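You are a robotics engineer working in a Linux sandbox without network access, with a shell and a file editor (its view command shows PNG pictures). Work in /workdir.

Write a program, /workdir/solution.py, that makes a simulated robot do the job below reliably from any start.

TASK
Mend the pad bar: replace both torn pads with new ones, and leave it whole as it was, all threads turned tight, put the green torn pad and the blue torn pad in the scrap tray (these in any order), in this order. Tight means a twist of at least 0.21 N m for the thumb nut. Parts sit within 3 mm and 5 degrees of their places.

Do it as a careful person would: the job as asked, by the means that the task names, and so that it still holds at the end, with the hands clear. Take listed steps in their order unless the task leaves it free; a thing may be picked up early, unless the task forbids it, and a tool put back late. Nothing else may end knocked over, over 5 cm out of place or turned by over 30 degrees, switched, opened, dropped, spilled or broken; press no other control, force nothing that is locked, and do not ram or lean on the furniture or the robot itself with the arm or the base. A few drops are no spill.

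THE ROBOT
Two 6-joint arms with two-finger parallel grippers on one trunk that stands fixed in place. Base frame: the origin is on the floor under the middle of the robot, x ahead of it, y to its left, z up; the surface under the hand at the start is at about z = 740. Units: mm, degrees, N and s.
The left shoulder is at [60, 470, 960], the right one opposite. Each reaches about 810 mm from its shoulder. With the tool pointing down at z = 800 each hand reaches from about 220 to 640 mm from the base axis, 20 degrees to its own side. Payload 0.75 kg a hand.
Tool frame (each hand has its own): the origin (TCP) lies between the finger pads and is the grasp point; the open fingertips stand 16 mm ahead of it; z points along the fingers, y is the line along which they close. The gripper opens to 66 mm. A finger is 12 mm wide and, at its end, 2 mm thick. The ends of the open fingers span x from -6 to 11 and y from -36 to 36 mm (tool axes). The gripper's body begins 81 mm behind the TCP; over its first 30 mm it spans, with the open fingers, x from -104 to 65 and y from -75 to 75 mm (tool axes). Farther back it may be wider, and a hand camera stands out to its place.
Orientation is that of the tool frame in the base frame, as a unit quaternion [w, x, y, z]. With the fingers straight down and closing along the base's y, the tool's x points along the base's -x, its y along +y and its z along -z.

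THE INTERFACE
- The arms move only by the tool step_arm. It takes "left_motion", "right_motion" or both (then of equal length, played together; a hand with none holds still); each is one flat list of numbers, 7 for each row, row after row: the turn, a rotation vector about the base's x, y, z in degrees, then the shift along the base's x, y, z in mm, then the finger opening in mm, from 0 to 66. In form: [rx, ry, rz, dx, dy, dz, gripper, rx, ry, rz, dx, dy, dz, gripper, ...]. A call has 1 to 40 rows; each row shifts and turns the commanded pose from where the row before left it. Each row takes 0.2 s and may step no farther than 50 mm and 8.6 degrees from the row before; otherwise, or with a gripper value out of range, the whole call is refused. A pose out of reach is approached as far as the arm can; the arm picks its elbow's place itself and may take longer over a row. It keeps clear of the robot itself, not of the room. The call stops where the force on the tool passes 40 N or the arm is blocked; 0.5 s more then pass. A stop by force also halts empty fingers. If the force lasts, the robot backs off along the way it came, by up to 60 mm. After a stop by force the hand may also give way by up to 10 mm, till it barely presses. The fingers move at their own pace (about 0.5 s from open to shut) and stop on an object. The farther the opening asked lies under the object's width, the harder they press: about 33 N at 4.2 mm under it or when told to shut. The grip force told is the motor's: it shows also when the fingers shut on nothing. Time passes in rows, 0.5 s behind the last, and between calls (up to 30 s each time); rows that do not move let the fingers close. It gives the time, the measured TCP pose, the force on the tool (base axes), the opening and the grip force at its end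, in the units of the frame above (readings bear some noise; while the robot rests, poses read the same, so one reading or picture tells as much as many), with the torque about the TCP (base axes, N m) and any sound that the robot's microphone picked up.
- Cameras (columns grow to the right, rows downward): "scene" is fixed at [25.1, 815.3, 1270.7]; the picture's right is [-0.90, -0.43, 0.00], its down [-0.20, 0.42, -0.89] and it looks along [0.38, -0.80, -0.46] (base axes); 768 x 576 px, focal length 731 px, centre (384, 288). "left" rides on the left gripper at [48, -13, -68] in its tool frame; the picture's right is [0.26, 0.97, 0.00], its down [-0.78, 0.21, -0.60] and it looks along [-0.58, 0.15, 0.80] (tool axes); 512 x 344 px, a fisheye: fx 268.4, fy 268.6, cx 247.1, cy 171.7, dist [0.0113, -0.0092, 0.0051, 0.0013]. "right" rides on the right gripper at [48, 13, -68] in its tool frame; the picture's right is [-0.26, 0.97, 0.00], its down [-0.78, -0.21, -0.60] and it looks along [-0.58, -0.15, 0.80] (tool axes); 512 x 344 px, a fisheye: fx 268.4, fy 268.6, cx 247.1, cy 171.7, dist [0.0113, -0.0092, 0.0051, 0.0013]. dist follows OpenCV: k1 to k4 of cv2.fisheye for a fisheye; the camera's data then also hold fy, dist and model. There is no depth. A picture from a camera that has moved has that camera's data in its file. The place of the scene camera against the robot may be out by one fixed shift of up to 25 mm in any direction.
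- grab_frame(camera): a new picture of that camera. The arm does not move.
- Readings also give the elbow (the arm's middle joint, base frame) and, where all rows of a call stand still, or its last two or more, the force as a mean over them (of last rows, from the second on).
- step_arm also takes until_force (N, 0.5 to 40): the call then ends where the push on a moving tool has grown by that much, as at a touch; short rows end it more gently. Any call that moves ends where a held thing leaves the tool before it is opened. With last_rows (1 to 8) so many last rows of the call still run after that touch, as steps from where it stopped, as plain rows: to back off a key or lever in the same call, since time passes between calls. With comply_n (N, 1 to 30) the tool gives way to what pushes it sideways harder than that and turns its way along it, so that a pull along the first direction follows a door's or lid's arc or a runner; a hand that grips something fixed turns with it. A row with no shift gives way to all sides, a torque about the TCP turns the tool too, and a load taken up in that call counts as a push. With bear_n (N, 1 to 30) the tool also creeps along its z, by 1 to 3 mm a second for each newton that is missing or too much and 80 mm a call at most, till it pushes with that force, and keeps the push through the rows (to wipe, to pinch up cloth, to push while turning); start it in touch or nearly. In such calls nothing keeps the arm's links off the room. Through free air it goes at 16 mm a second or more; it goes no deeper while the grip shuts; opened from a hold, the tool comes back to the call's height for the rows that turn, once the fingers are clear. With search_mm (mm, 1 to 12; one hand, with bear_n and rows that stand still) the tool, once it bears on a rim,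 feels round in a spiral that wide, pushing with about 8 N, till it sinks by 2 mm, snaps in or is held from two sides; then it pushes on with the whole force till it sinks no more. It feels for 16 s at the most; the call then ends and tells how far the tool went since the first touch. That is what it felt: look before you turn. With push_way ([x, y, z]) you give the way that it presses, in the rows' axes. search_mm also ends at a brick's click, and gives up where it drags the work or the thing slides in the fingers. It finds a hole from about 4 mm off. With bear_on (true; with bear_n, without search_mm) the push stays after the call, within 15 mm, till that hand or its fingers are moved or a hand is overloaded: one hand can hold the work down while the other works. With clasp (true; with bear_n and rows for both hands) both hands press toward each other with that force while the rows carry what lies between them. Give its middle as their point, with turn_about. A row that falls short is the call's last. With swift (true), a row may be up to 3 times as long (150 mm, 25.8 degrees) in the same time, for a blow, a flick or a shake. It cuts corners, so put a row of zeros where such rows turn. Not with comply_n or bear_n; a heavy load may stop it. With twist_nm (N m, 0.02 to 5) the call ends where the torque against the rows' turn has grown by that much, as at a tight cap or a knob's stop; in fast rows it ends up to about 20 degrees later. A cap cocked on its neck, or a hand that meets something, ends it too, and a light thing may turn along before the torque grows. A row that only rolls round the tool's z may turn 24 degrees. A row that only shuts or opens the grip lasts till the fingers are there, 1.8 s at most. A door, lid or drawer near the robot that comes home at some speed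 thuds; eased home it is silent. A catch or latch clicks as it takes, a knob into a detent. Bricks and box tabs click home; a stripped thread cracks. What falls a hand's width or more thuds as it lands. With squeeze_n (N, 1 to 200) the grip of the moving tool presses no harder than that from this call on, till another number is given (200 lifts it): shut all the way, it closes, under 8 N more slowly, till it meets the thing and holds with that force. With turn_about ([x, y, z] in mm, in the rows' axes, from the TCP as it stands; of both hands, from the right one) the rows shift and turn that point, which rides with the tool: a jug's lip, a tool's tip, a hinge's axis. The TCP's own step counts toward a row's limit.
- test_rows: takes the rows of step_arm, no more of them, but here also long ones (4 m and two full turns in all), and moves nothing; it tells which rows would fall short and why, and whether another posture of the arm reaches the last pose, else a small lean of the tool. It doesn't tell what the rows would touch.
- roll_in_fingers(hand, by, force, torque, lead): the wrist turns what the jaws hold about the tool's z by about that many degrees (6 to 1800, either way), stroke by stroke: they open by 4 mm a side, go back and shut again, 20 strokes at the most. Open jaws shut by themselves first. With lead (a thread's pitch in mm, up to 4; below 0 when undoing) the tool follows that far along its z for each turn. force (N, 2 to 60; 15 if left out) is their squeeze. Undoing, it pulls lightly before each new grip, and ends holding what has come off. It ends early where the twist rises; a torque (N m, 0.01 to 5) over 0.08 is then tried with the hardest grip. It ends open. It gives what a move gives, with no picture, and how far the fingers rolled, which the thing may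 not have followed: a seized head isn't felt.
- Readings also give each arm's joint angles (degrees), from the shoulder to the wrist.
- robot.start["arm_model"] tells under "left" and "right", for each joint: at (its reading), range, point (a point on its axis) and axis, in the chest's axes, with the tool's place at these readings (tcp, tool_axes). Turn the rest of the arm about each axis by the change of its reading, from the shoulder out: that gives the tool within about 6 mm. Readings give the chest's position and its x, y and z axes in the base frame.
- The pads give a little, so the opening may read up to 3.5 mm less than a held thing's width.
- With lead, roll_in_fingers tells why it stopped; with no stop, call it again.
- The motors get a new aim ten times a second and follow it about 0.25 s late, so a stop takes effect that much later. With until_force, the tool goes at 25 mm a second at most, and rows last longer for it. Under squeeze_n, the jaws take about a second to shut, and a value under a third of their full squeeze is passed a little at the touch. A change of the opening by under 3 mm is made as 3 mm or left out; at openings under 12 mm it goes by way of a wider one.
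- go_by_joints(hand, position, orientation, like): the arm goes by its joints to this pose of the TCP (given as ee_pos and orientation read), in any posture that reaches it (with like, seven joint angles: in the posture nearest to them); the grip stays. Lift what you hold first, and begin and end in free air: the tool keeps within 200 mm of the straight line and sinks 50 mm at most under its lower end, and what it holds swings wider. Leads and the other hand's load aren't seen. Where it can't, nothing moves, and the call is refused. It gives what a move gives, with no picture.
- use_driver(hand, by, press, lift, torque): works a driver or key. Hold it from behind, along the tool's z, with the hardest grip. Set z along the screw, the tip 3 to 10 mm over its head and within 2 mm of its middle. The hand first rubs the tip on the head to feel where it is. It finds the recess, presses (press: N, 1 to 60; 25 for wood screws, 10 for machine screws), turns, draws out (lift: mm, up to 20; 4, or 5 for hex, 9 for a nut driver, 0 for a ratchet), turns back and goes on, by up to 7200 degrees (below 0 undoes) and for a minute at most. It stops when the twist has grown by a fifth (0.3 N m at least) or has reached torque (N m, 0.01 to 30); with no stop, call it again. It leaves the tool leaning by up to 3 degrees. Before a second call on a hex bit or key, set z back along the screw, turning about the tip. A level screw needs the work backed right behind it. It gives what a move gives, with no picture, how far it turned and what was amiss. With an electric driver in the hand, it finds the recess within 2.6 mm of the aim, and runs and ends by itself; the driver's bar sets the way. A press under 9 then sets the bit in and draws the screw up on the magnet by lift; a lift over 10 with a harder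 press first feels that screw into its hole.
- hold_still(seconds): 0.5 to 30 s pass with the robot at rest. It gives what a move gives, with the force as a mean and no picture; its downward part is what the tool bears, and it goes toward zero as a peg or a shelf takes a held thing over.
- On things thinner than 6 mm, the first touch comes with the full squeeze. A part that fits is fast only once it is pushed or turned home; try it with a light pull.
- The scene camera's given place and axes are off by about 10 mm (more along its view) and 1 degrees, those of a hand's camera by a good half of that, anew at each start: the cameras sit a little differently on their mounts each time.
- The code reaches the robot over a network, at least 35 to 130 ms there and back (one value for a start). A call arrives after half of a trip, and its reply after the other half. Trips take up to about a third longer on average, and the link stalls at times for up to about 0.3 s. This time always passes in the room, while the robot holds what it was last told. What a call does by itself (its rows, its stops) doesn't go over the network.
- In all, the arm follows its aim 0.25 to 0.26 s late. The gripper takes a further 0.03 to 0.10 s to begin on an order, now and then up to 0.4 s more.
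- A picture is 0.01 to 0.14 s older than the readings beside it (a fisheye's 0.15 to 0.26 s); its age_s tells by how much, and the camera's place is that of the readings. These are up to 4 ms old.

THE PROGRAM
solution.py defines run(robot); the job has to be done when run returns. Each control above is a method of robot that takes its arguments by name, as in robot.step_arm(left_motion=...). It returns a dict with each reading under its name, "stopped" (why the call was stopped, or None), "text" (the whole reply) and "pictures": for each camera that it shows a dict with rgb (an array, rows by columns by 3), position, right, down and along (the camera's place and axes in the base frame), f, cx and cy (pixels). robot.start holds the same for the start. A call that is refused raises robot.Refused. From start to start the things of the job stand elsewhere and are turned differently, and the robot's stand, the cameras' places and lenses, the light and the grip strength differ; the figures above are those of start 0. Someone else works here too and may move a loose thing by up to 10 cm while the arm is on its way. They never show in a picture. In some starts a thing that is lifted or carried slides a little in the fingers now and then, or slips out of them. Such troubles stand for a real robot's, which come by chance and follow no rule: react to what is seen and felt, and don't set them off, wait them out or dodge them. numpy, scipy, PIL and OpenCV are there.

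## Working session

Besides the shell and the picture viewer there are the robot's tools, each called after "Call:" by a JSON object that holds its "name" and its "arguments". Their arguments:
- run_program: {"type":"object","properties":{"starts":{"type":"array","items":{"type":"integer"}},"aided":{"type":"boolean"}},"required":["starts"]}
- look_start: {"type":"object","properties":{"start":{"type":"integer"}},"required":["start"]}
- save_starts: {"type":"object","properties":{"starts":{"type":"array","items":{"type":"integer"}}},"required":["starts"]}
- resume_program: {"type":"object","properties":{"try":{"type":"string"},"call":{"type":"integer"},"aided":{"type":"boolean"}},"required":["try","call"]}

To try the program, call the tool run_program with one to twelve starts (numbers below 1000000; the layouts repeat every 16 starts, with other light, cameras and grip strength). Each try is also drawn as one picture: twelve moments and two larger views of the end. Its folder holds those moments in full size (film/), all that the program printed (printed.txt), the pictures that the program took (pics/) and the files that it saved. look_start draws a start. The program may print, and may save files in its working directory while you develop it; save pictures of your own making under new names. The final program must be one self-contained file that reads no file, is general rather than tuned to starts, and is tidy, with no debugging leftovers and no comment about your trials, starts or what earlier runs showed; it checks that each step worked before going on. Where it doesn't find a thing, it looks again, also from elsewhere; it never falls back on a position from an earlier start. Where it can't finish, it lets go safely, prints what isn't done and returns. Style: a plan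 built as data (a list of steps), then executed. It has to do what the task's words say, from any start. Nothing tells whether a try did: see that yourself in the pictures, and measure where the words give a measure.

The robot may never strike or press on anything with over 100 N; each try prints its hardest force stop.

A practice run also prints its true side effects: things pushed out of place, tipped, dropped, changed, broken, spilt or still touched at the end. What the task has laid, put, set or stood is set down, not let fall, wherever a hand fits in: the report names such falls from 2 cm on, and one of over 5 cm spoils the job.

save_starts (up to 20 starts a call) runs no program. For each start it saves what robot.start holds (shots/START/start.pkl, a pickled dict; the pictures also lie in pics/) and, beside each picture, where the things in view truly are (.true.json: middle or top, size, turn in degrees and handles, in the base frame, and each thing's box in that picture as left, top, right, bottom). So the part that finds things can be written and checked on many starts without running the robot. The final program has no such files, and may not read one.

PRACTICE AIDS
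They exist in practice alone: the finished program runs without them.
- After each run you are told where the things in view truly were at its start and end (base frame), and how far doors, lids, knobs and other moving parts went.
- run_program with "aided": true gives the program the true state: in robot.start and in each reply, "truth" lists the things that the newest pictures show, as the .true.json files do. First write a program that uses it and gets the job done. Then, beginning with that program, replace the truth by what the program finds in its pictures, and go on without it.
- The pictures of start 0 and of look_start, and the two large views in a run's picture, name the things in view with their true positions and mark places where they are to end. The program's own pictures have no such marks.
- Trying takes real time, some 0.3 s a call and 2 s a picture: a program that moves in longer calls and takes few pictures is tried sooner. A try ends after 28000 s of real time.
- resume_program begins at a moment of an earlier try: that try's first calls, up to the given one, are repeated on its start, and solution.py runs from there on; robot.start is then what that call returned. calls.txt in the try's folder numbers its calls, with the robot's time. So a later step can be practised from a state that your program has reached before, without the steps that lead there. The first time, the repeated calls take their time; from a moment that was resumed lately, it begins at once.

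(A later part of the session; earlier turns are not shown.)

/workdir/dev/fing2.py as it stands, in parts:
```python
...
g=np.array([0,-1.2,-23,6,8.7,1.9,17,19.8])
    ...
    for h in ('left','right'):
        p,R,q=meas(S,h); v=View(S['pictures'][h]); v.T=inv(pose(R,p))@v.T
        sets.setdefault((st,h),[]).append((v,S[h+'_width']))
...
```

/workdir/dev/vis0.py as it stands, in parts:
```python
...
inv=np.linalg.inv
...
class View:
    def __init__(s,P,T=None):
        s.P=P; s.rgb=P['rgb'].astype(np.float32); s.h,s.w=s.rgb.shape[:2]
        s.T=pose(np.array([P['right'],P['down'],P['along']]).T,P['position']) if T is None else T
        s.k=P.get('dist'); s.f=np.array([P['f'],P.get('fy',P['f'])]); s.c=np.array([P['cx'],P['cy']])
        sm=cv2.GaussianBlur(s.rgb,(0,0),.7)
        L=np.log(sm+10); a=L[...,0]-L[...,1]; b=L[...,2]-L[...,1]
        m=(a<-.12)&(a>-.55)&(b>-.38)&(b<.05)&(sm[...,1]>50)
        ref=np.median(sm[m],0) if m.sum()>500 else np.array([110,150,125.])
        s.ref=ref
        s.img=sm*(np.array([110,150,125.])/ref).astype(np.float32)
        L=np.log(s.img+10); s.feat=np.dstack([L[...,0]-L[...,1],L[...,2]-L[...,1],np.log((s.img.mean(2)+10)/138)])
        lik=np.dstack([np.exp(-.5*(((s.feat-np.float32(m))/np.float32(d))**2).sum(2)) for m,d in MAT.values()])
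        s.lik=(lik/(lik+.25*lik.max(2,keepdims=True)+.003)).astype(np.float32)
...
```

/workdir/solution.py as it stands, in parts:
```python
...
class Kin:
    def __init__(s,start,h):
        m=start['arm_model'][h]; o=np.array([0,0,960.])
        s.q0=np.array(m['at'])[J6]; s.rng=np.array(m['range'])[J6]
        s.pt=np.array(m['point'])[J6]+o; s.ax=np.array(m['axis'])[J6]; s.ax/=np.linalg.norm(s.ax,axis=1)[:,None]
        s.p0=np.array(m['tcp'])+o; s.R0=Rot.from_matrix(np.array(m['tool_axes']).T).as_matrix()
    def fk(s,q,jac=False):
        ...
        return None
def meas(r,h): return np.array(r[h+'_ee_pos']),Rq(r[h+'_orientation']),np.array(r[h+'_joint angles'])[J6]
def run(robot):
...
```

```bash
cd /workdir
cat > dev/p1_core.py <<'EOF'
import cv2
import numpy as np
from numpy.linalg import inv, norm
from scipy.spatial import ConvexHull
from scipy.spatial.transform import Rotation

# ---------------------------------------------------------------- rigid motions (mm, degrees)

X, Y, Z = np.eye(3)
DOWN = np.diag([-1.0, 1.0, -1.0])


class Trouble(Exception):
    """A step did not work."""


def rot(vector):
    return cv2.Rodrigues(np.radians(np.asarray(vector, float)))[0]


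def rotvec(R):
    return Rotation.from_matrix(R).as_rotvec(degrees=True)


def pose(R=np.eye(3), p=(0, 0, 0)):
    T = np.eye(4)
    T[:3, :3], T[:3, 3] = R, p
    return T


def shift(x=0.0, y=0.0, z=0.0):
    return pose(p=(x, y, z))


def apply(T, points):
    return np.asarray(points, float) @ T[:3, :3].T + T[:3, 3]


def twist(x, pivot):
    """The motion that turns by x[3:] about pivot and then shifts by x[:3]."""
    R = rot(x[3:])
    return pose(R, pivot + np.asarray(x[:3]) - R @ pivot)


def gap(A, B):
    """Shift and turn that lead from pose A to pose B."""
    return np.r_[B[:3, 3] - A[:3, 3], rotvec(B[:3, :3] @ A[:3, :3].T)]


def heading(v):
    return np.degrees(np.arctan2(v[1], v[0]))


def wrap(angle, period=360.0):
    return (angle + period / 2) % period - period / 2


def tilt(T):
    return np.degrees(np.arccos(np.clip(T[2, 2], -1, 1)))


# ---------------------------------------------------------------- pictures

# Middle and spread of (log red/green, log blue/green, log brightness), balanced on the table mat.
COLOURS = {
    "table": ((-.29, -.17, 0.0), (.07, .07, .35)),
    "green": ((-.42, -1.0, -.15), (.16, .38, .6)),
    "red": ((.80, -.08, -.15), (.30, .13, .6)),
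    "blue": ((-.40, .48, -.15), (.17, .17, .6)),
    "white": ((.02, -.04, .35), (.07, .07, .35)),
    "wood": ((.22, -.45, 0.0), (.09, .16, .55)),
    "yellow": ((.16, -1.15, .2), (.09, .40, .45)),
    "black": ((-.02, .03, -1.1), (.11, .12, .5)),
    "metal": ((-.03, 0.0, .1), (.10, .07, .6)),
}
COLOUR = {name: i for i, name in enumerate(COLOURS)}
MAT_RGB = np.float32([110, 150, 125])


class View:
    """A picture with its camera's pose and, for each pixel, how well it suits each colour."""

    def __init__(self, picture, T=None):
        self.rgb = picture["rgb"]
        self.h, self.w = self.rgb.shape[:2]
        axes = np.array([picture["right"], picture["down"], picture["along"]]).T
        self.T = pose(axes, picture["position"]) if T is None else T
        self.dist = picture.get("dist")
        self.f = np.array([picture["f"], picture.get("fy", picture["f"])])
        self.c = np.array([picture["cx"], picture["cy"]])
        smooth = cv2.GaussianBlur(self.rgb.astype(np.float32), (0, 0), 0.7)
        a, b, _ = self.tints(smooth)
        mat = (a < -.12) & (a > -.55) & (b > -.38) & (b < .05) & (smooth[..., 1] > 50)
        self.img = smooth * MAT_RGB / (np.median(smooth[mat], 0) if mat.sum() > 500 else MAT_RGB)
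        tints = self.tints(self.img)
        like = np.dstack([np.exp(-.5 * sum(((t - m) / s) ** 2 for t, m, s in zip(tints, *c)))
                          for c in COLOURS.values()])
        self.like = like / (like + .25 * like.max(2, keepdims=True) + .003)

    @staticmethod
    def tints(img):
        log = np.log(img + 10)
        return log[..., 0] - log[..., 1], log[..., 2] - log[..., 1], np.log((img.mean(2) + 10) / 138)

    def bend(self, angle):
        return np.polyval([*self.dist[::-1], 1], angle * angle)

    def pixel(self, points):
        p = (points - self.T[:3, 3]) @ self.T[:3, :3]
        if self.dist is None:
            return self.c + self.f * p[..., :2] / np.maximum(p[..., 2:], 1e-3)
        r = np.hypot(p[..., 0], p[..., 1]) + 1e-9
        angle = np.minimum(np.arctan2(r, p[..., 2]), 1.6)
        return self.c + self.f * p[..., :2] * (angle * self.bend(angle) / r)[..., None]

    def ray(self, pixels):
        m = (np.asarray(pixels, float) - self.c) / self.f
        r = norm(m, axis=-1) + 1e-9
        angle = np.arctan(r)
        if self.dist is not None:
            for _ in range(5):
                angle = r / self.bend(angle)
        d = np.concatenate([m * (np.sin(angle) / r)[..., None], np.cos(angle)[..., None]], -1)
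        return d @ self.T[:3, :3].T

    def at_height(self, pixels, z):
        d = self.ray(pixels)
        return self.T[:3, 3] + d * ((z - self.T[2, 3]) / np.minimum(d[..., 2], -1e-3))[..., None]

    def inside(self, u, margin=4):
        return (u > margin).all(-1) & (u[..., 0] < self.w - 1 - margin) & (u[..., 1] < self.h - 1 - margin)

    def suits(self, u, colour):
        x, y = np.moveaxis(np.rint(u).astype(int), -1, 0)
        return self.like[y.clip(0, self.h - 1), x.clip(0, self.w - 1), colour]


class Solid:
    """A convex body of one colour. Its outline is sought in pictures only if it is traced."""

    def __init__(self, points, colour=None, traced=True):
        self.points = np.asarray(points, float)
        self.colour = COLOUR.get(colour, -1)
        self.traced = traced and colour is not None
        hull = ConvexHull(self.points)
        self.planes, face = np.unique(hull.equations.round(6), axis=0, return_inverse=True)
        face = face.ravel()
        edges = np.array([(tri[k - 2], tri[k - 1], face[i], face[j])
                          for i, (tri, near) in enumerate(zip(hull.simplices, hull.neighbors))
                          for k, j in enumerate(near) if i < j and face[i] != face[j]])
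        self.ends, self.faces = self.points[edges[:, :2]], edges[:, 2:]
        self.middle = self.points.mean(0)
        self.radius = norm(self.points - self.middle, axis=1).max()

    def hit(self, eye, rays):
        depth = np.full(len(rays), np.inf)
        m = self.middle - eye
        near = np.flatnonzero(m @ m - (rays @ m) ** 2 < self.radius ** 2)
        if len(near):
            slope = rays[near] @ self.planes[:, :3].T
            t = -(self.planes[:, :3] @ eye + self.planes[:, 3]) / np.where(slope == 0, 1e-12, slope)
            enter, leave = np.where(slope < 0, t, 0).max(1), np.where(slope >= 0, t, np.inf).min(1)
            depth[near] = np.where((enter < leave) & (leave > 0), enter, np.inf)
        return depth

    def outline(self, eye, step):
        """Points on the outline, step radians apart, with their outward normals."""
        front = self.planes[:, :3] @ eye + self.planes[:, 3] > 0
        ends = self.ends[front[self.faces[:, 0]] != front[self.faces[:, 1]]]
        along, sight = ends[:, 1] - ends[:, 0], ends.mean(1) - eye
        normal = np.cross(sight, along)
        length = norm(normal, axis=1) / (sight ** 2).sum(1)
        normal *= (np.sign(normal @ (eye - self.middle)) / (norm(normal, axis=1) + 1e-12))[:, None]
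        run = np.r_[0, np.cumsum(length)]
        at = np.arange(step / 2, run[-1], step)
        i = np.searchsorted(run, at) - 1
        return ends[i, 0] + along[i] * ((at - run[i]) / length[i])[:, None], normal[i]


def box(xs, ys, zs, colour=None, traced=True):
    return Solid([(x, y, z) for x in xs for y in ys for z in zs], colour, traced)


def lathe(profile, colour=None, at=(0, 0), sides=24, traced=True):
    a = np.arange(sides) * 2 * np.pi / sides
    rings = [np.c_[at[0] + r * np.cos(a), at[1] + r * np.sin(a), np.full(sides, z)] for r, z in profile]
    return Solid(np.vstack(rings), colour, traced)


def placed(solids, T):
    return [(solid, T) for solid in solids]


def cast(view, bodies, pixels):
    """Index of the body that each pixel shows (-1 for none) and its distance."""
    rays = view.ray(pixels)
    best, who = np.full(len(rays), np.inf), np.full(len(rays), -1)
    for i, (solid, T) in enumerate(bodies):
        depth = solid.hit((view.T[:3, 3] - T[:3, 3]) @ T[:3, :3], rays @ T[:3, :3])
        nearer = depth < best
        best[nearer], who[nearer] = depth[nearer], i
    return who, best


def visible_edges(view, bodies, others, step=4.0):
    """Outline points that should show, their normals in the picture and the colours inside and outside."""
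    points, normals, owner = [], [], []
    for i, (solid, T) in enumerate(bodies):
        if solid.traced:
            p, n = solid.outline((view.T[:3, 3] - T[:3, 3]) @ T[:3, :3], step / view.f[0])
            points.append(apply(T, p))
            normals.append(n @ T[:3, :3].T)
            owner += [i] * len(p)
    points, normals, owner = np.vstack(points), np.vstack(normals), np.array(owner, int)
    u = view.pixel(points)
    shown = view.inside(u)
    points, normals, owner, u = points[shown], normals[shown], owner[shown], u[shown]
    tangent = view.pixel(points + 1e-3 * np.cross(normals, points - view.T[:3, 3])) - u
    n = tangent[:, ::-1] * (1, -1) / (norm(tangent, axis=1, keepdims=True) + 1e-12)
    n *= np.sign(((view.pixel(points + .1 * normals) - u) * n).sum(1))[:, None]
    everything = bodies + others
    colours = np.array([solid.colour for solid, _ in everything] + [COLOUR["table"]])
    on, behind, beyond = cast(view, everything, np.vstack([u - .3 * n, u - 2 * n, u + 2 * n]))[0].reshape(3, -1)
    inner, outer = colours[owner], colours[beyond]
    keep = (on == owner) & (colours[behind] == inner) & (outer != inner) & (outer >= 0)
    return points[keep], n[keep], inner[keep], outer[keep]


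def seek_edges(view, u, n, inner, outer, span):
    """Offsets along the normals to the best step from the inner to the outer colour, and which were found."""
    s = np.arange(-span - 3, span + 3.01, .5)
    line = u[:, None] + n[:, None] * s[:, None]
    across = (n[:, ::-1] * (-1, 1))[:, None]
    profile = sum(cv2.remap(view.img, (line + k * across).astype(np.float32), None, cv2.INTER_LINEAR,
                            borderMode=cv2.BORDER_REPLICATE) for k in (-1, 0, 1)) / 3
    slope = norm(profile[:, 2:] - profile[:, :-2], axis=2)[:, 4:-4]
    a, b = view.suits(line, inner[:, None]), view.suits(line, outer[:, None])
    match = a[:, 2:-10] * np.maximum(b[:, 10:-2], .35 * (1 - a[:, 10:-2]))
    middle = slope[:, 1:-1]
    peak = (middle >= slope[:, :-2]) & (middle > slope[:, 2:]) & (middle > 4)
    score = peak * match * np.sqrt(np.minimum(middle, 25)) * np.exp(-.5 * (s[6:-6] / span) ** 2)
    i, j = np.arange(len(u)), score.argmax(1)
    before, top, after = slope[i, j], slope[i, j + 1], slope[i, j + 2]
    offset = s[6:-6][j] + .25 * (after - before) / np.maximum(2 * top - before - after, 1e-6)
    return offset, peak[i, j] & (match[i, j] > .12)


class Fit:
    """Moves a model, against a prior, until its edges lie on those in one or more pictures.

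    edges(D) gives (view, points, normals, inner, outer) for each picture, for the model moved by D.
    The prior is six standard deviations, or a covariance, of shift and turn about pivot.
    """

    def __init__(self, edges, pivot, prior, spans):
        prior = np.asarray(prior, float)
        weight = inv(prior if prior.ndim == 2 else np.diag(prior ** 2))
        pivot = np.array(pivot, float)
        self.x, self.D, self.info = np.zeros(6), np.eye(4), np.zeros((6, 6))
        self.found, self.share = 0, 0.0
        for span in spans:
            matches, total = [], 0
            for view, points, n, inner, outer in edges(self.D):
                total += len(points)
                if len(points):
                    u = view.pixel(points)
                    offset, ok = seek_edges(view, u, n, inner, outer, span)
                    matches.append((view, apply(inv(self.D), points[ok]), n[ok], ((u * n).sum(1) + offset)[ok]))
            if sum(len(m[1]) for m in matches) < 6:
                return

            def misses(x):
                D = twist(x, pivot)
                return np.concatenate([(v.pixel(apply(D, p)) * n).sum(1) - goal for v, p, n, goal in matches])

            for scale in np.geomspace(span, max(span / 6, .6), 6):
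                r = misses(self.x)
                J = np.column_stack([(misses(self.x + e) - r) * 100 for e in np.eye(6) * .01])
                Jw = J.T / (1 + (r / scale) ** 2) ** 2 / max(scale, 1) ** 2
                self.info = Jw @ J
                self.x = self.x - np.linalg.solve(self.info + weight, Jw @ r + weight @ self.x)
            self.D = twist(self.x, pivot)
        self.found = int((abs(misses(self.x)) < 1.2).sum())
        self.share = self.found / total


def fit_bodies(view, bodies, others, pivot, prior, spans=(10, 5, 3)):
    def edges(D):
        return [(view, *visible_edges(view, [(solid, D @ T) for solid, T in bodies], others))]

    return Fit(edges, pivot, prior, spans)


EOF
cat > dev/p2_arm.py <<'EOF'
# ---------------------------------------------------------------- the arms

JOINTS = [0, 1, 3, 4, 5, 6]
STICK = np.array([.22, .66, .5, .2, .1, .3])      # how far friction lets each joint trail its command
SAG = np.array([0, .158, .072, 0, .043, 0]) * 2.5  # further trail per (mm of lift per degree)
OPEN = 66.0
TIP = 16.0                                        # fingertips ahead of the TCP
# Three straight edges of the finger on the +y side, measured from its inner face.
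FINGER_EDGES = np.array([[(-1.04, -.08, 16), (8.77, -.08, 16)], [(-23.2, 6.11, -45), (-1.04, -.08, 16)],
                         [(8.77, 1.92, 16), (16.98, 19.88, -25)]])
FINGER_HULLS = [
    [(9.2, -.3, 16.5), (-1.6, -.3, 16.5), (9.2, 2.5, 16.5), (-1.6, 2.5, 16.5), (-34, 8, -75), (18.5, 23, -30),
     (12, 8, -75), (-20, 40, -75)],
    [(x, y, z) for x, z in ((21, -33), (10, -30), (25, -45), (15, -75), (0, -75)) for y in (13, 45)]]
FINGERS = {side: [Solid(np.array(h) * (1, side, 1)) for h in FINGER_HULLS] for side in (1, -1)}


class Arm:
    """One arm: its kinematics, what the camera has taught about its errors, and moves that allow for friction.

    Poses passed in and out are true poses of the fingers, not those that the motors read.
    """

    def __init__(self, robot, side):
        self.robot, self.side = robot, side
        start = robot.start
        model, chest = start["arm_model"][side], np.round(start["chest position"], -1)
        self.q0 = np.array(model["at"])[JOINTS]
        self.limits = np.array(model["range"])[JOINTS]
        self.points = np.array(model["point"])[JOINTS] + chest
        self.axes = np.array(model["axis"])[JOINTS]
        self.axes /= norm(self.axes, axis=1, keepdims=True)
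        self.home = pose(Rotation.from_matrix(np.array(model["tool_axes"]).T).as_matrix(), model["tcp"] + chest)
        self.shoulder = self.points[1]
        # Errors: six joint zeros, the fingers' frame on the wrist (6), droop with reach (2), the stand (2).
        self.errors = np.zeros(16)
        self.doubt = np.diag(np.array([2, 1.2, 1.5, 2.5, 2.5, 2, .8, .6, 1.2, .3, .3, .5, .15, .2, 1, 1]) ** 2)
        self.read(start)
        self.q_seen = self.q
        self.mount = inv(self.forward(self.q)) @ View(start["pictures"][side]).T
        self.command = pose(DOWN, self.forward(self.q)[:3, 3] + (1, 0, 8))
        self.bias, self.way = np.zeros(6), np.zeros(6)
        self.opening = OPEN

    # ---- kinematics

    def forward(self, q, jacobian=False):
        T, axes, points = np.eye(4), [], []
        for axis, point, turn in zip(self.axes, self.points, q - self.q0):
            axes.append(T[:3, :3] @ axis)
            points.append(apply(T, point))
            R = rot(axis * turn)
            T = T @ pose(R, point - R @ point)
        T = T @ self.home
        if not jacobian:
            return T
        return T, np.vstack([np.radians(np.cross(axes, T[:3, 3] - points)).T, np.transpose(axes)])

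    def true_pose(self, q, errors=None):
        e = self.errors if errors is None else errors
        reach = norm(self.forward(q)[:2, 3] - self.shoulder[:2]) / 100 - 4.5
        q = q + e[:6] + np.r_[0, e[12:14] * reach, 0, 0, 0]
        return shift(*e[14:]) @ self.forward(q) @ pose(rot(e[9:12]), e[6:9])

    def solve(self, T, q=None, model=None):
        """Joint readings that put the fingers at T, or None."""
        q = np.array(self.q if q is None else q)
        scale = np.array([1, 1, 1, 3, 3, 3])
        for _ in range(40):
            miss = gap((model or self.true_pose)(q), T) * scale
            if abs(miss).max() < .01:
                return q
            J = self.forward(q, True)[1] * scale[:, None]
            step = np.linalg.solve(J.T @ J + 1e-3 * np.eye(6), J.T @ miss)
            q = np.clip(q + step * min(1, 20 / abs(step).max()), self.limits[:, 0] + 1, self.limits[:, 1] - 1)
        return None

    @property
    def T(self):
        return self.true_pose(self.q)

    @property
    def p(self):
        return self.T[:3, 3]

    def read(self, reply):
        self.reply = reply
        q = np.array(reply[self.side + "_joint angles"])[JOINTS]
        T, J = self.forward(q, True)
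        J = J[:3] / .04
        self.q = q + np.linalg.solve(J.T @ J + np.eye(6) / .03 ** 2, J.T @ (reply[self.side + "_ee_pos"] - T[:3, 3]) / .04)
        self.width = reply[self.side + "_width"]
        self.force = np.array(reply[self.side + "_force"])
        self.moment = np.array(reply[self.side + "_moment"])

    # ---- camera and calibration

    def look(self):
        return View(self.robot.grab_frame(camera=self.side)["pictures"][self.side], self.T @ self.mount)

    def fingers(self, T=None):
        T = self.T if T is None else T
        return [b for side in (1, -1) for b in placed(FINGERS[side], T @ shift(y=side * self.width / 2))]

    def calibrate_camera(self):
        """Finds how the camera sits against the fingers, from their edges at several openings."""
        shots = []
        for opening in (20, 42, OPEN):
            self.grip(opening)
            view = self.look()
            view.T = self.mount
            shots.append((view, self.width))
        t = np.linspace(.12, .9, 12)[:, None]

        def edges(D):
            for view, width in shots:
                for side in (1, -1):
                    for a, b in (FINGER_EDGES + (0, width / 2, 0)) * (1, side, 1):
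                        points = apply(D, a + (b - a) * t)
                        u = view.pixel(points)
                        along = side * (view.pixel(points + 1e-3 * (b - a)) - u)
                        n = along[:, ::-1] * (1, -1) / norm(along, axis=1, keepdims=True)
                        yield view, points, n, np.full(len(t), COLOUR["black"]), np.full(len(t), COLOUR["table"])

        fit = Fit(edges, self.mount[:3, 3], [6, 6, 6, .5, .5, .5], (40, 30, 20, 10, 5, 3, 3))
        if fit.share > .45:
            self.mount = inv(fit.D) @ self.mount
        return fit.share > .45

    def sensitivity(self):
        """How the true pose changes with each of the errors."""
        T = self.T
        return np.column_stack([gap(T, self.true_pose(self.q, self.errors + e)) * 100 for e in np.eye(16) * .01])

    def localise(self, view, fixed, others, spans=(10, 5, 3)):
        """Refines the arm's errors from a picture of bodies whose places are known."""
        travel = min(abs(self.q - self.q_seen).max(), 60) / 60
        self.doubt = self.doubt + np.diag(np.r_[[.04, .04, .06, .08, .08, .08], [.15] * 3, [0] * 7] ** 2) * travel
        self.q_seen = self.q
        H = self.sensitivity()
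        spread = H @ self.doubt @ H.T
        loose = 4 * spread + np.diag(np.array([1.5, 1.5, 1.5, .6, .6, .6]) ** 2)
        fit = fit_bodies(view, fixed, others, self.p, loose, spans)
        if fit.found < 40 or fit.share < .4:
            return None
        noise = inv(fit.info * .3 + inv(loose) * .01) + np.diag(np.array([.15, .15, .2, .08, .08, .08]) ** 2)
        seen = -np.linalg.solve(fit.info + inv(loose) * .01, (fit.info + inv(loose)) @ fit.x)
        gain = self.doubt @ H.T @ inv(spread + noise)
        self.errors = self.errors + gain @ seen
        self.doubt = self.doubt - gain @ H @ self.doubt
        view.T = self.T @ self.mount
        return fit

    # ---- motion

    def trail(self, q, way):
        """How far the command has to lead the joints at q when they move in the given ways."""
        return self.bias + SAG * self.forward(q, True)[1][2] / 2.5 + STICK * way

    def send(self, commands, **options):
        """Plays (pose, opening) commands; returns why they were cut short, if they were."""
        rows, last = [], self.command
        for T, opening in commands:
            step = gap(last, T)
            spin = abs(step[3:] @ last[:3, 2]) > .9999 * norm(step[3:]) and norm(step[:3]) < .01
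            n = int(max(norm(step[:3]) / 45, norm(step[3:]) / (23.5 if spin else 8.4))) + 1
            rows += [[*step[3:] / n, *step[:3] / n, float(np.clip(opening, 0, OPEN))]] * n
            last, self.opening = T, opening
        for i in range(0, len(rows), 40):
            motion = [float(v) for row in rows[i:i + 40] for v in row]
            self.read(self.robot.step_arm(**{self.side + "_motion": motion}, **options))
            if self.reply["stopped"]:
                self.way[:] = 0
                self.command = self.forward(self.q + self.trail(self.q, self.way))
                return self.reply["stopped"]
        self.command = last
        return None

    def follow(self, poses, opening=None, free=True, **options):
        """Goes through the poses, one to a row. In free air it learns from where it comes to rest."""
        opening = self.opening if opening is None else opening
        q, way, commands = self.q, self.way.copy(), []
        lead = self.solve(self.command, q, self.forward)
        lead = self.trail(q, way) if lead is None else lead - q
        turned, moved = q.copy(), np.zeros(6, bool)
        for T in poses:
            q = self.solve(T, q)
            if q is None:
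                raise Trouble(f"the {self.side} arm cannot reach {T[:3, 3].round()}")
            moving = abs(q - turned) > .04
            way[moving], turned[moving] = np.sign(q - turned)[moving], q[moving]
            moved |= moving
            commands.append((self.forward(q + np.where(moved, self.trail(q, way), lead)), opening))
        self.way = way
        stopped = self.send(commands, **options)
        if free and not stopped:
            self.bias += np.clip(q - self.q, -1, 1) * moved * .8
        return stopped

    def move(self, T, pace=30.0, **options):
        """Goes straight to T, pace mm to a row."""
        start = self.T
        step = gap(start, T)
        n = int(max(norm(step[:3]) / pace, norm(step[3:]) / 7.5)) + 1
        return self.follow([twist(step * k / n, start[:3, 3]) @ start for k in range(1, n + 1)], **options)

    def settle(self, T, within=.6, tries=6, **options):
        for _ in range(tries):
            miss = gap(self.T, T)
            if norm(miss[:3]) < within and norm(miss[3:]) < within * .7:
                return True
            self.move(T, **options)
        return False

    def grip(self, opening, **options):
        return self.send([(self.command, opening)] * 2, **options)


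EOF
cat > dev/p3_model.py <<'EOF'
# ---------------------------------------------------------------- the things (origins under their middles)

TABLE_Z = 740.0
STUD_Y, SLOT_Y = 142.0, {"green": 96.0, "red": 32.0, "white": -32.0, "blue": -96.0}
DOME = [(20.1, 12), (19.2, 19), (17.9, 25), (16.2, 30.9), (14.0, 36), (11.5, 40.3), (8.5, 43.4), (5.1, 45.35), (.1, 46)]

BASE = [box((-47.1, 32), (-160.6, 160.6), (19.9, 20), "metal"), box((-47.1, 32), (-160.6, 160.6), (0, 19.8), "table", False)]
BASE += [box((-44, -33.1), (y - 20, y + 20), (20.1, 20.2), c) for c, y in SLOT_Y.items() if c != "white"]
BASE += [box((-11.4, 11.4), (s * 160.6, s * 181), (3.1, 3.2), "metal") for s in (1, -1)]
BASE += [box((-28, 28), (-124, 124), (20, 26))]
PLATE = [box((-26.9, 26.9), (-158, 158), (0, 8), "black")]
SPACER = [lathe([(9, 0), (9, 24)])]
NUT = [lathe([(13.7, 8.6), (13.7, 19)], "red"), lathe([(4.15, 19.6), (4.15, 19.7)], "black"), lathe([(7, 0), (7, 8.6)])]
NUT += [lathe([(4.93, 8.6), (4.93, 19)], "red", 10.9 * rot(Z * a)[:2, 0], 12) for a in range(30, 390, 60)]
PAD = {c: [box((-24, 24), (-24, 24), (0, 12), "wood"), lathe(DOME, c)] for c in SLOT_Y}
CAP = {c: [box((-24, 24), (-24, 24), (0, 12)), lathe([(19.05, 20)] + DOME[2:], c)] for c in SLOT_Y}


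EOF
cat > dev/devlib.py <<'EOF'
import pickle, time
np.set_printoptions(precision=2, suppress=True, linewidth=200)
def draw(view, bodies, others=(), k=2):
    im = cv2.resize(np.ascontiguousarray(view.rgb[..., ::-1]), None, fx=k, fy=k, interpolation=cv2.INTER_CUBIC)
    if bodies:
        for u in view.pixel(visible_edges(view, list(bodies), list(others), 3)[0]):
            cv2.circle(im, tuple(np.rint((u + .5) * k - .5).astype(int)), 1, (255, 0, 255), -1)
    return im
class Spy:
    def __init__(s, robot, n=0): s.r = robot; s.n = n; s.start = robot.start; s.Refused = robot.Refused; s.last = None
    def __getattr__(s, name):
        def call(**k):
            s.n += 1; r = getattr(s.r, name)(**k); s.last = r
            return r
        return call
EOF
cat > dev/exp2.py <<'EOF'
def run(robot):
    robot=Spy(robot); S=robot.start
    bar=np.array([t for t in S['truth'] if t['name']=='clamp plate'][0]['centre']); B=shift(bar[0],bar[1],740)
    M=placed(BASE,B)+placed(PLATE,B@shift(z=32))
    for c,y in SLOT_Y.items(): M+=placed(CAP[c],B@shift(0,y,20))
    for s in (1,-1): M+=placed(SPACER,B@shift(0,s*142,40))+placed(NUT,B@shift(0,s*142,64))
    L,R=Arm(robot,'left'),Arm(robot,'right')
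    R.move(pose(DOWN,(280,-430,1000)))
    a=L
    a.move(pose(rot(Y*15)@DOWN,(270,430,900))); print(a.calibrate_camera(),a.mount[:3,3])
    for p,yaw,sp in (((-50,0,220),0,(30,30,20,10,5,3)),((-40,90,140),-30,(15,10,5,3)),((-30,-40,140),30,(10,5,3)),((0,142,130),-90,(10,5,3)),((0,142,130),0,(10,5,3))):
        T=pose(rot(Z*yaw)@DOWN,apply(B,p)); a.move(T); print('miss',gap(a.T,T))
        f=a.localise(a.look(),M,a.fingers(),sp); print(f.x,f.found,f.share)
    print(a.errors)
    rng=np.random.default_rng(1)
    for k in range(8):
        T=pose(DOWN,apply(B,(0,142,125))+rng.uniform(-1,1,3)*(12 if k%2 else 3))
        for i in range(5):
            a.move(T); print(k,i,gap(T,a.T),a.bias)
    T=pose(DOWN,apply(B,(0,142,110))); print(a.settle(T,opening=45))
    T=pose(rot(Z*90)@DOWN,apply(B,(0,142,110))); a.move(T); print(a.settle(T))
    f=a.localise(a.look(),M,a.fingers()); print(f.x,f.found,f.share)
    T=pose(rot(Z*90)@DOWN,apply(B,(0,142,85))); a.move(T,pace=6); print(gap(T,a.T),a.settle(T))
    f=a.localise(a.look(),M,a.fingers()); print(f.x,f.found,f.share)
    a.grip(0); print(a.width,gap(T,a.T)); v=a.look()
    a.robot=None; pickle.dump((a,B,robot.n),open('state.pkl','wb')); print('calls',robot.n); a.robot=robot
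    for i in range(3):
        r=robot.roll_in_fingers(hand='left',by=-720,lead=-1.0,force=25); a.read(r); print(r['text'][:900]); print(gap(T,a.T)); a.look()
EOF
cat dev/p1_core.py dev/p2_arm.py dev/p3_model.py dev/devlib.py dev/exp2.py > solution.py
```

```text
(no output)
```

Call:
{"name": "run_program", "arguments": {"starts": [12], "aided": true}}

```text
start 12: the program crashed; ended at 80 s after 82 calls; force stops 0; side effects: pb nut is still touched; picture: runs/005_start12/film.png
truly, at the start (base frame, mm): silicone pad middle [255.0, 72.0, 763.0], turned -86.0 degrees; silicone pad middle [385.0, 232.0, 783.0], turned -90.0 degrees; silicone pad middle [385.0, 168.0, 783.0], turned -90.0 degrees; silicone pad middle [354.0, -103.0, 763.0], turned -65.0 degrees; clamp plate middle [385.0, 200.0, 776.0], turned -90.0 degrees; steel spacer middle [385.0, 342.0, 792.0], turned -90.0 degrees; steel spacer middle [385.0, 58.0, 792.0], turned -90.0 degrees; thumb nut middle [385.0, 342.0, 813.0], turned -90.0 degrees; thumb nut middle [385.0, 58.0, 813.0], turned -90.0 degrees; torn pad middle [385.0, 296.0, 783.0], turned -90.0 degrees; torn pad middle [385.0, 104.0, 783.0], turned -90.0 degrees; scrap tray top [460.0, -125.0, 744.0], turned -90.0 degrees; pad bar leaflet middle [654.0, 307.0, 873.0], turned -74.0 degrees; scrap tray middle [460.0, -125.0, 755.0], turned -90.0 degrees
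truly, at the end (base frame, mm): silicone pad middle [255.0, 72.0, 763.0], turned -86.0 degrees; silicone pad middle [385.0, 232.0, 783.0], turned -90.0 degrees; silicone pad middle [385.0, 168.0, 783.0], turned -90.0 degrees; silicone pad middle [354.0, -103.0, 763.0], turned -65.0 degrees; clamp plate middle [385.0, 200.0, 776.0], turned -90.0 degrees; steel spacer middle [385.0, 342.0, 792.0], turned -90.0 degrees; steel spacer middle [385.0, 58.0, 792.0], turned -90.0 degrees; thumb nut middle [385.0, 342.0, 813.0], turned -90.0 degrees; thumb nut middle [385.0, 58.0, 813.0], turned -90.0 degrees; torn pad middle [385.0, 296.0, 783.0], turned -90.0 degrees; torn pad middle [385.0, 104.0, 783.0], turned -90.0 degrees; scrap tray top [460.0, -125.0, 744.0], turned -90.0 degrees; pad bar leaflet middle [654.0, 307.0, 873.0], turned -74.0 degrees; scrap tray middle [460.0, -125.0, 755.0], turned -90.0 degrees
05 -0.05 -0.57  0.17  0.56  0.3 ]
3 4 [ 0.16 -2.06 -0.01 -0.06  0.18 -0.09] [-0.15 -0.22 -0.32  0.17  0.56  0.26]
4 0 [-1.04  0.57 -0.53 -0.08  0.14  0.2 ] [-0.07 -0.17 -0.5   0.04  0.6   0.26]
4 1 [ 0.49  0.23 -0.22 -0.    0.14  0.53] [ 0.01 -0.29 -0.36 -0.01  0.49  0.26]
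4 2 [ 0.04 -0.07  1.38  0.05 -0.37 -0.06] [-0.08 -0.03 -0.48  0.17  0.6   0.1 ]
4 3 [-0.7  -1.07 -0.12  0.02  0.16  0.05] [-0.23 -0.08 -0.44  0.13  0.48 -0.06]
4 4 [ 0.35  0.85 -0.22 -0.07  0.16  0.21] [-0.05 -0.15 -0.37  0.01  0.39  0.02]
5 0 [-1.18  0.84  0.87  0.05 -0.15 -0.4 ] [-0.06  0.15 -0.65  0.11  0.46  0.27]
5 1 [-0.01 -0.73 -0.49  0.07  0.28 -0.06] [-0.06 -0.05 -0.45  0.06  0.23  0.29]
5 2 [ 0.44  0.18  0.45 -0.18 -0.28  0.12] [ 0.01  0.09 -0.57  0.    0.47  0.29]
5 3 [-0.29  1.27 -0.66  0.07  0.14  0.24] [ 0.14  0.05 -0.65  0.01  0.46  0.29]
5 4 [ 0.13 -1.04  0.8   0.14 -0.16 -0.32] [-0.06  0.11 -0.57  0.01  0.46  0.21]
6 0 [ 0.44  0.14 -0.08 -0.18  0.09  0.18] [ 0.06  0.05 -0.5  -0.18  0.43  0.32]
6 1 [ 0.21  0.72  0.5   0.   -0.06 -0.04] [ 0.15  0.13 -0.52 -0.16  0.43  0.43]
6 2 [-0.91  0.85 -0.87  0.32  0.27 -0.03] [ 0.12  0.03 -0.52 -0.16  0.43  0.3 ]
6 3 [-1.04  0.47  0.71  0.15  0.08 -0.08] [ 0.08  0.18 -0.52 -0.05  0.27  0.24]
6 4 [-0.41 -0.41 -1.19  0.03  0.02 -0.05] [-0.    0.08 -0.6  -0.03  0.42  0.19]
7 0 [ 1.14 -0.7   0.8  -0.12  0.09  0.07] [ 0.03 -0.03 -0.6  -0.03  0.2   0.19]
7 1 [ 2.13  0.53  1.95  0.07 -0.54 -0.01] [ 0.08  0.13 -0.46  0.23  0.28  0.09]
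7 2 [-0.59 -1.01 -0.29 -0.17  0.11  0.08] [ 0.02  0.11 -0.48  0.04  0.29  0.08]
7 3 [-1.76  0.27 -2.07  0.    0.42 -0.35] [ 0.04  0.11 -0.48 -0.11  0.29  0.08]
7 4 [-0.07  0.82 -0.13  0.23  0.28 -0.39] [ 0.04 -0.01 -0.34 -0.01  0.29  0.38]
False
False
[ 0.4  -0.16  0.35  0.11  0.06 -0.27] 186 0.8340807174887892
[-0.69 -1.25 -0.84 -0.16  0.05 -0.49] False
[-0.35  0.51  0.08  0.11  0.03 -0.39] 167 0.7229437229437229
29.7 [ 0.14 -0.58 -0.3   0.06 -0.14  0.38]
Traceback (most recent call last):
  File "solution.py", line 570, in run
    a.robot=None; pickle.dump((a,B,robot.n),open('state.pkl','wb')); print('calls',robot.n); a.robot=robot
                  ~~~~~~~~~~~^^^^^^^^^^^^^^^^^^^^^^^^^^^^^^^^^^^^^^
_pickle.PicklingError: Can't pickle <class '<run_path>.Arm'>: import of module '<run_path>' failed
```

```bash
cd /workdir; d=$(ls -d runs/*|tail -1); grep -v '^right\|^chest\|elbow' $d/printed.txt
```

```text
True [ 37.47  -7.62 -57.14]
miss [-1.8  -5.1  -0.9  -0.27 -0.1   0.07]
[-4.5   3.08 -0.29 -2.4   4.64  2.34] 371 0.8355855855855856
miss [-1.38  2.28  0.73  0.02  0.1  -0.64]
[ 2.63  0.1  -0.4  -0.43  0.07 -0.21] 289 0.8450292397660819
miss [-0.13  0.06 -4.11  0.29  0.15  0.39]
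[ 0.63 -0.98  1.78 -0.38 -0.07  0.16] 291 0.8016528925619835
miss [ 0.5  -1.98  0.91 -0.21  0.3   0.26]
[ 1.28  1.53 -0.68 -0.85  0.64 -0.66] 469 0.8558394160583942
miss [-0.81  0.76  1.86  0.03 -0.35  0.  ]
[ 0.77 -1.13 -0.08  0.1   0.11  0.48] 182 0.728
[ 2.34 -0.2   0.74 -5.49 -1.97  1.81 -0.58 -0.2  -1.22  0.01  0.15 -0.1   0.21 -0.09 -0.65 -0.99]
0 0 [-1.12  1.45 -0.02  0.26  0.18  0.13] [ 0.05 -0.24 -0.21  0.14  0.07  0.38]
0 1 [-1.28  0.13 -0.98 -0.2   0.06  0.24] [ 0.1  -0.18 -0.5  -0.07  0.3   0.37]
0 2 [-0.81  0.12 -0.78  0.07 -0.13 -0.27] [ 0.03 -0.12 -0.74  0.05  0.56  0.37]
0 3 [ 1.11 -1.03  1.67 -0.01 -0.1   0.38] [-0.06 -0.09 -0.46  0.08  0.34 -0.04]
0 4 [-0.79 -0.79 -0.66 -0.22  0.04 -0.16] [-0.1  -0.09 -0.61  0.08  0.5   0.19]
1 0 [ 0.87 -0.54  0.47  0.06  0.06 -0.02] [-0.13 -0.2  -0.34  0.11  0.29  0.15]
1 1 [ 0.26  0.52  0.79 -0.04 -0.2  -0.01] [-0.08 -0.05 -0.42  0.11  0.37  0.19]
1 2 [-0.68  0.03 -0.07 -0.14  0.19  0.27] [-0.02 -0.03 -0.46 -0.09  0.29  0.16]
1 3 [-0.41 -0.35 -0.38  0.15  0.07 -0.08] [-0.13 -0.03 -0.45  0.02  0.24  0.04]
1 4 [ 0.73 -0.24  1.18 -0.12 -0.14  0.03] [-0.1   0.06 -0.45 -0.03  0.2   0.08]
2 0 [ 1.35  0.7  -0.05  0.11 -0.25 -0.24] [-0.03  0.01 -0.4   0.16  0.35  0.08]
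2 1 [-0.31  0.62  1.59  0.09 -0.11  0.24] [-0.03  0.26 -0.45  0.28  0.22 -0.18]
2 2 [-0.18 -1.78 -1.01  0.08  0.17  0.04] [-0.03  0.02 -0.3   0.29  0.15 -0.44]
2 3 [ 0.22 -1.64  0.78 -0.39  0.01 -0.52] [-0.05  0.05 -0.19  0.29  0.12  0.17]
2 4 [-0.41  0.4  -0.12 -0.11 -0.13 -0.17] [-0.05  0.05 -0.4   0.24  0.12  0.39]
3 0 [ 0.33  0.91 -0.56 -0.11 -0.11  0.21] [ 0.11  0.06 -0.52  0.17  0.34  0.43]
3 1 [-0.06  0.62  0.73 -0.22 -0.23  0.41] [ 0.24  0.06 -0.71  0.05  0.54  0.31]
3 2 [ 0.21  0.69  0.16  0.08 -0.1   0.12] [ 0.29  0.11 -0.75  0.16  0.58  0.18]
3 3 [ 0.38 -2.01 -0.26  0.01  0.   -0.46] [ 0.05 -0.05 -0.57  0.17  0.56  0.3 ]
3 4 [ 0.16 -2.06 -0.01 -0.06  0.18 -0.09] [-0.15 -0.22 -0.32  0.17  0.56  0.26]
4 0 [-1.04  0.57 -0.53 -0.08  0.14  0.2 ] [-0.07 -0.17 -0.5   0.04  0.6   0.26]
4 1 [ 0.49  0.23 -0.22 -0.    0.14  0.53] [ 0.01 -0.29 -0.36 -0.01  0.49  0.26]
4 2 [ 0.04 -0.07  1.38  0.05 -0.37 -0.06] [-0.08 -0.03 -0.48  0.17  0.6   0.1 ]
4 3 [-0.7  -1.07 -0.12  0.02  0.16  0.05] [-0.23 -0.08 -0.44  0.13  0.48 -0.06]
4 4 [ 0.35  0.85 -0.22 -0.07  0.16  0.21] [-0.05 -0.15 -0.37  0.01  0.39  0.02]
5 0 [-1.18  0.84  0.87  0.05 -0.15 -0.4 ] [-0.06  0.15 -0.65  0.11  0.46  0.27]
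5 1 [-0.01 -0.73 -0.49  0.07  0.28 -0.06] [-0.06 -0.05 -0.45  0.06  0.23  0.29]
5 2 [ 0.44  0.18  0.45 -0.18 -0.28  0.12] [ 0.01  0.09 -0.57  0.    0.47  0.29]
5 3 [-0.29  1.27 -0.66  0.07  0.14  0.24] [ 0.14  0.05 -0.65  0.01  0.46  0.29]
5 4 [ 0.13 -1.04  0.8   0.14 -0.16 -0.32] [-0.06  0.11 -0.57  0.01  0.46  0.21]
6 0 [ 0.44  0.14 -0.08 -0.18  0.09  0.18] [ 0.06  0.05 -0.5  -0.18  0.43  0.32]
6 1 [ 0.21  0.72  0.5   0.   -0.06 -0.04] [ 0.15  0.13 -0.52 -0.16  0.43  0.43]
6 2 [-0.91  0.85 -0.87  0.32  0.27 -0.03] [ 0.12  0.03 -0.52 -0.16  0.43  0.3 ]
6 3 [-1.04  0.47  0.71  0.15  0.08 -0.08] [ 0.08  0.18 -0.52 -0.05  0.27  0.24]
6 4 [-0.41 -0.41 -1.19  0.03  0.02 -0.05] [-0.    0.08 -0.6  -0.03  0.42  0.19]
7 0 [ 1.14 -0.7   0.8  -0.12  0.09  0.07] [ 0.03 -0.03 -0.6  -0.03  0.2   0.19]
7 1 [ 2.13  0.53  1.95  0.07 -0.54 -0.01] [ 0.08  0.13 -0.46  0.23  0.28  0.09]
7 2 [-0.59 -1.01 -0.29 -0.17  0.11  0.08] [ 0.02  0.11 -0.48  0.04  0.29  0.08]
7 3 [-1.76  0.27 -2.07  0.    0.42 -0.35] [ 0.04  0.11 -0.48 -0.11  0.29  0.08]
7 4 [-0.07  0.82 -0.13  0.23  0.28 -0.39] [ 0.04 -0.01 -0.34 -0.01  0.29  0.38]
False
False
[ 0.4  -0.16  0.35  0.11  0.06 -0.27] 186 0.8340807174887892
[-0.69 -1.25 -0.84 -0.16  0.05 -0.49] False
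[-0.35  0.51  0.08  0.11  0.03 -0.39] 167 0.7229437229437229
29.7 [ 0.14 -0.58 -0.3   0.06 -0.14  0.38]
Traceback (most recent call last):
  File "solution.py", line 570, in run
    a.robot=None; pickle.dump((a,B,robot.n),open('state.pkl','wb')); print('calls',robot.n); a.robot=robot
                  ~~~~~~~~~~~^^^^^^^^^^^^^^^^^^^^^^^^^^^^^^^^^^^^^^
_pickle.PicklingError: Can't pickle <class '<run_path>.Arm'>: import of module '<run_path>' failed
```

```bash
cd /workdir; cat > dev/exp3.py <<'EOF'
def run(robot):
    L,R=Arm(robot,'left'),Arm(robot,'right')
    R.move(pose(DOWN,(280,-430,1000)))
    a=L; rng=np.random.default_rng(0); out=[]
    for P in ((400,300,900),(400,60,900)):
        a.move(pose(DOWN,P)); q0=a.q.copy(); c0=q0+a.trail(q0,np.zeros(6)); J=a.forward(q0,True)[1]
        def play(qs,still=1): a.send([(a.forward(q),66) for q in list(qs)+[qs[-1]]*still])
        if P[1]==300:
            play([c0-2*STICK,c0])
            for k in range(24):
                c=c0+STICK*(.15*k if k<14 else .15*(26-k)-.5*(k-13)*.3); play([c],0); e1=a.q-q0
                if k%4==3: a.read(robot.hold_still(seconds=2)); print('step',c-c0,e1,'later',a.q-q0-e1)
                else: print('step',c-c0,e1)
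        schemes={'d8':lambda c:[c+STICK*s*(-1)**i for i,s in enumerate(np.linspace(2.4,.6,8))]+[c],
                 'd12':lambda c:[c+STICK*s*(-1)**i for i,s in enumerate(np.linspace(2.4,.6,14))]+[c],
                 'slow':lambda c:[c+STICK*s*(-1)**(i//2) for i,s in enumerate(np.repeat(np.linspace(1.7,.6,8),2))]+[c],
                 'ramp':lambda c:[c-STICK-.5,c-STICK-.5,c+STICK-.45]+[c+STICK-.4*(1-k/5) for k in range(6)]}
        for name,f in schemes.items():
            E=[]
            for k in range(8):
                d=rng.uniform(-.5,.5,6); play(f(c0+d)); E.append(J@(a.q-q0-d))
            print(P,name,'mean',np.mean(E,0),'std',np.std(E,0))
EOF
cat dev/p1_core.py dev/p2_arm.py dev/p3_model.py dev/devlib.py dev/exp3.py > solution.py
```

```text
(no output)
```

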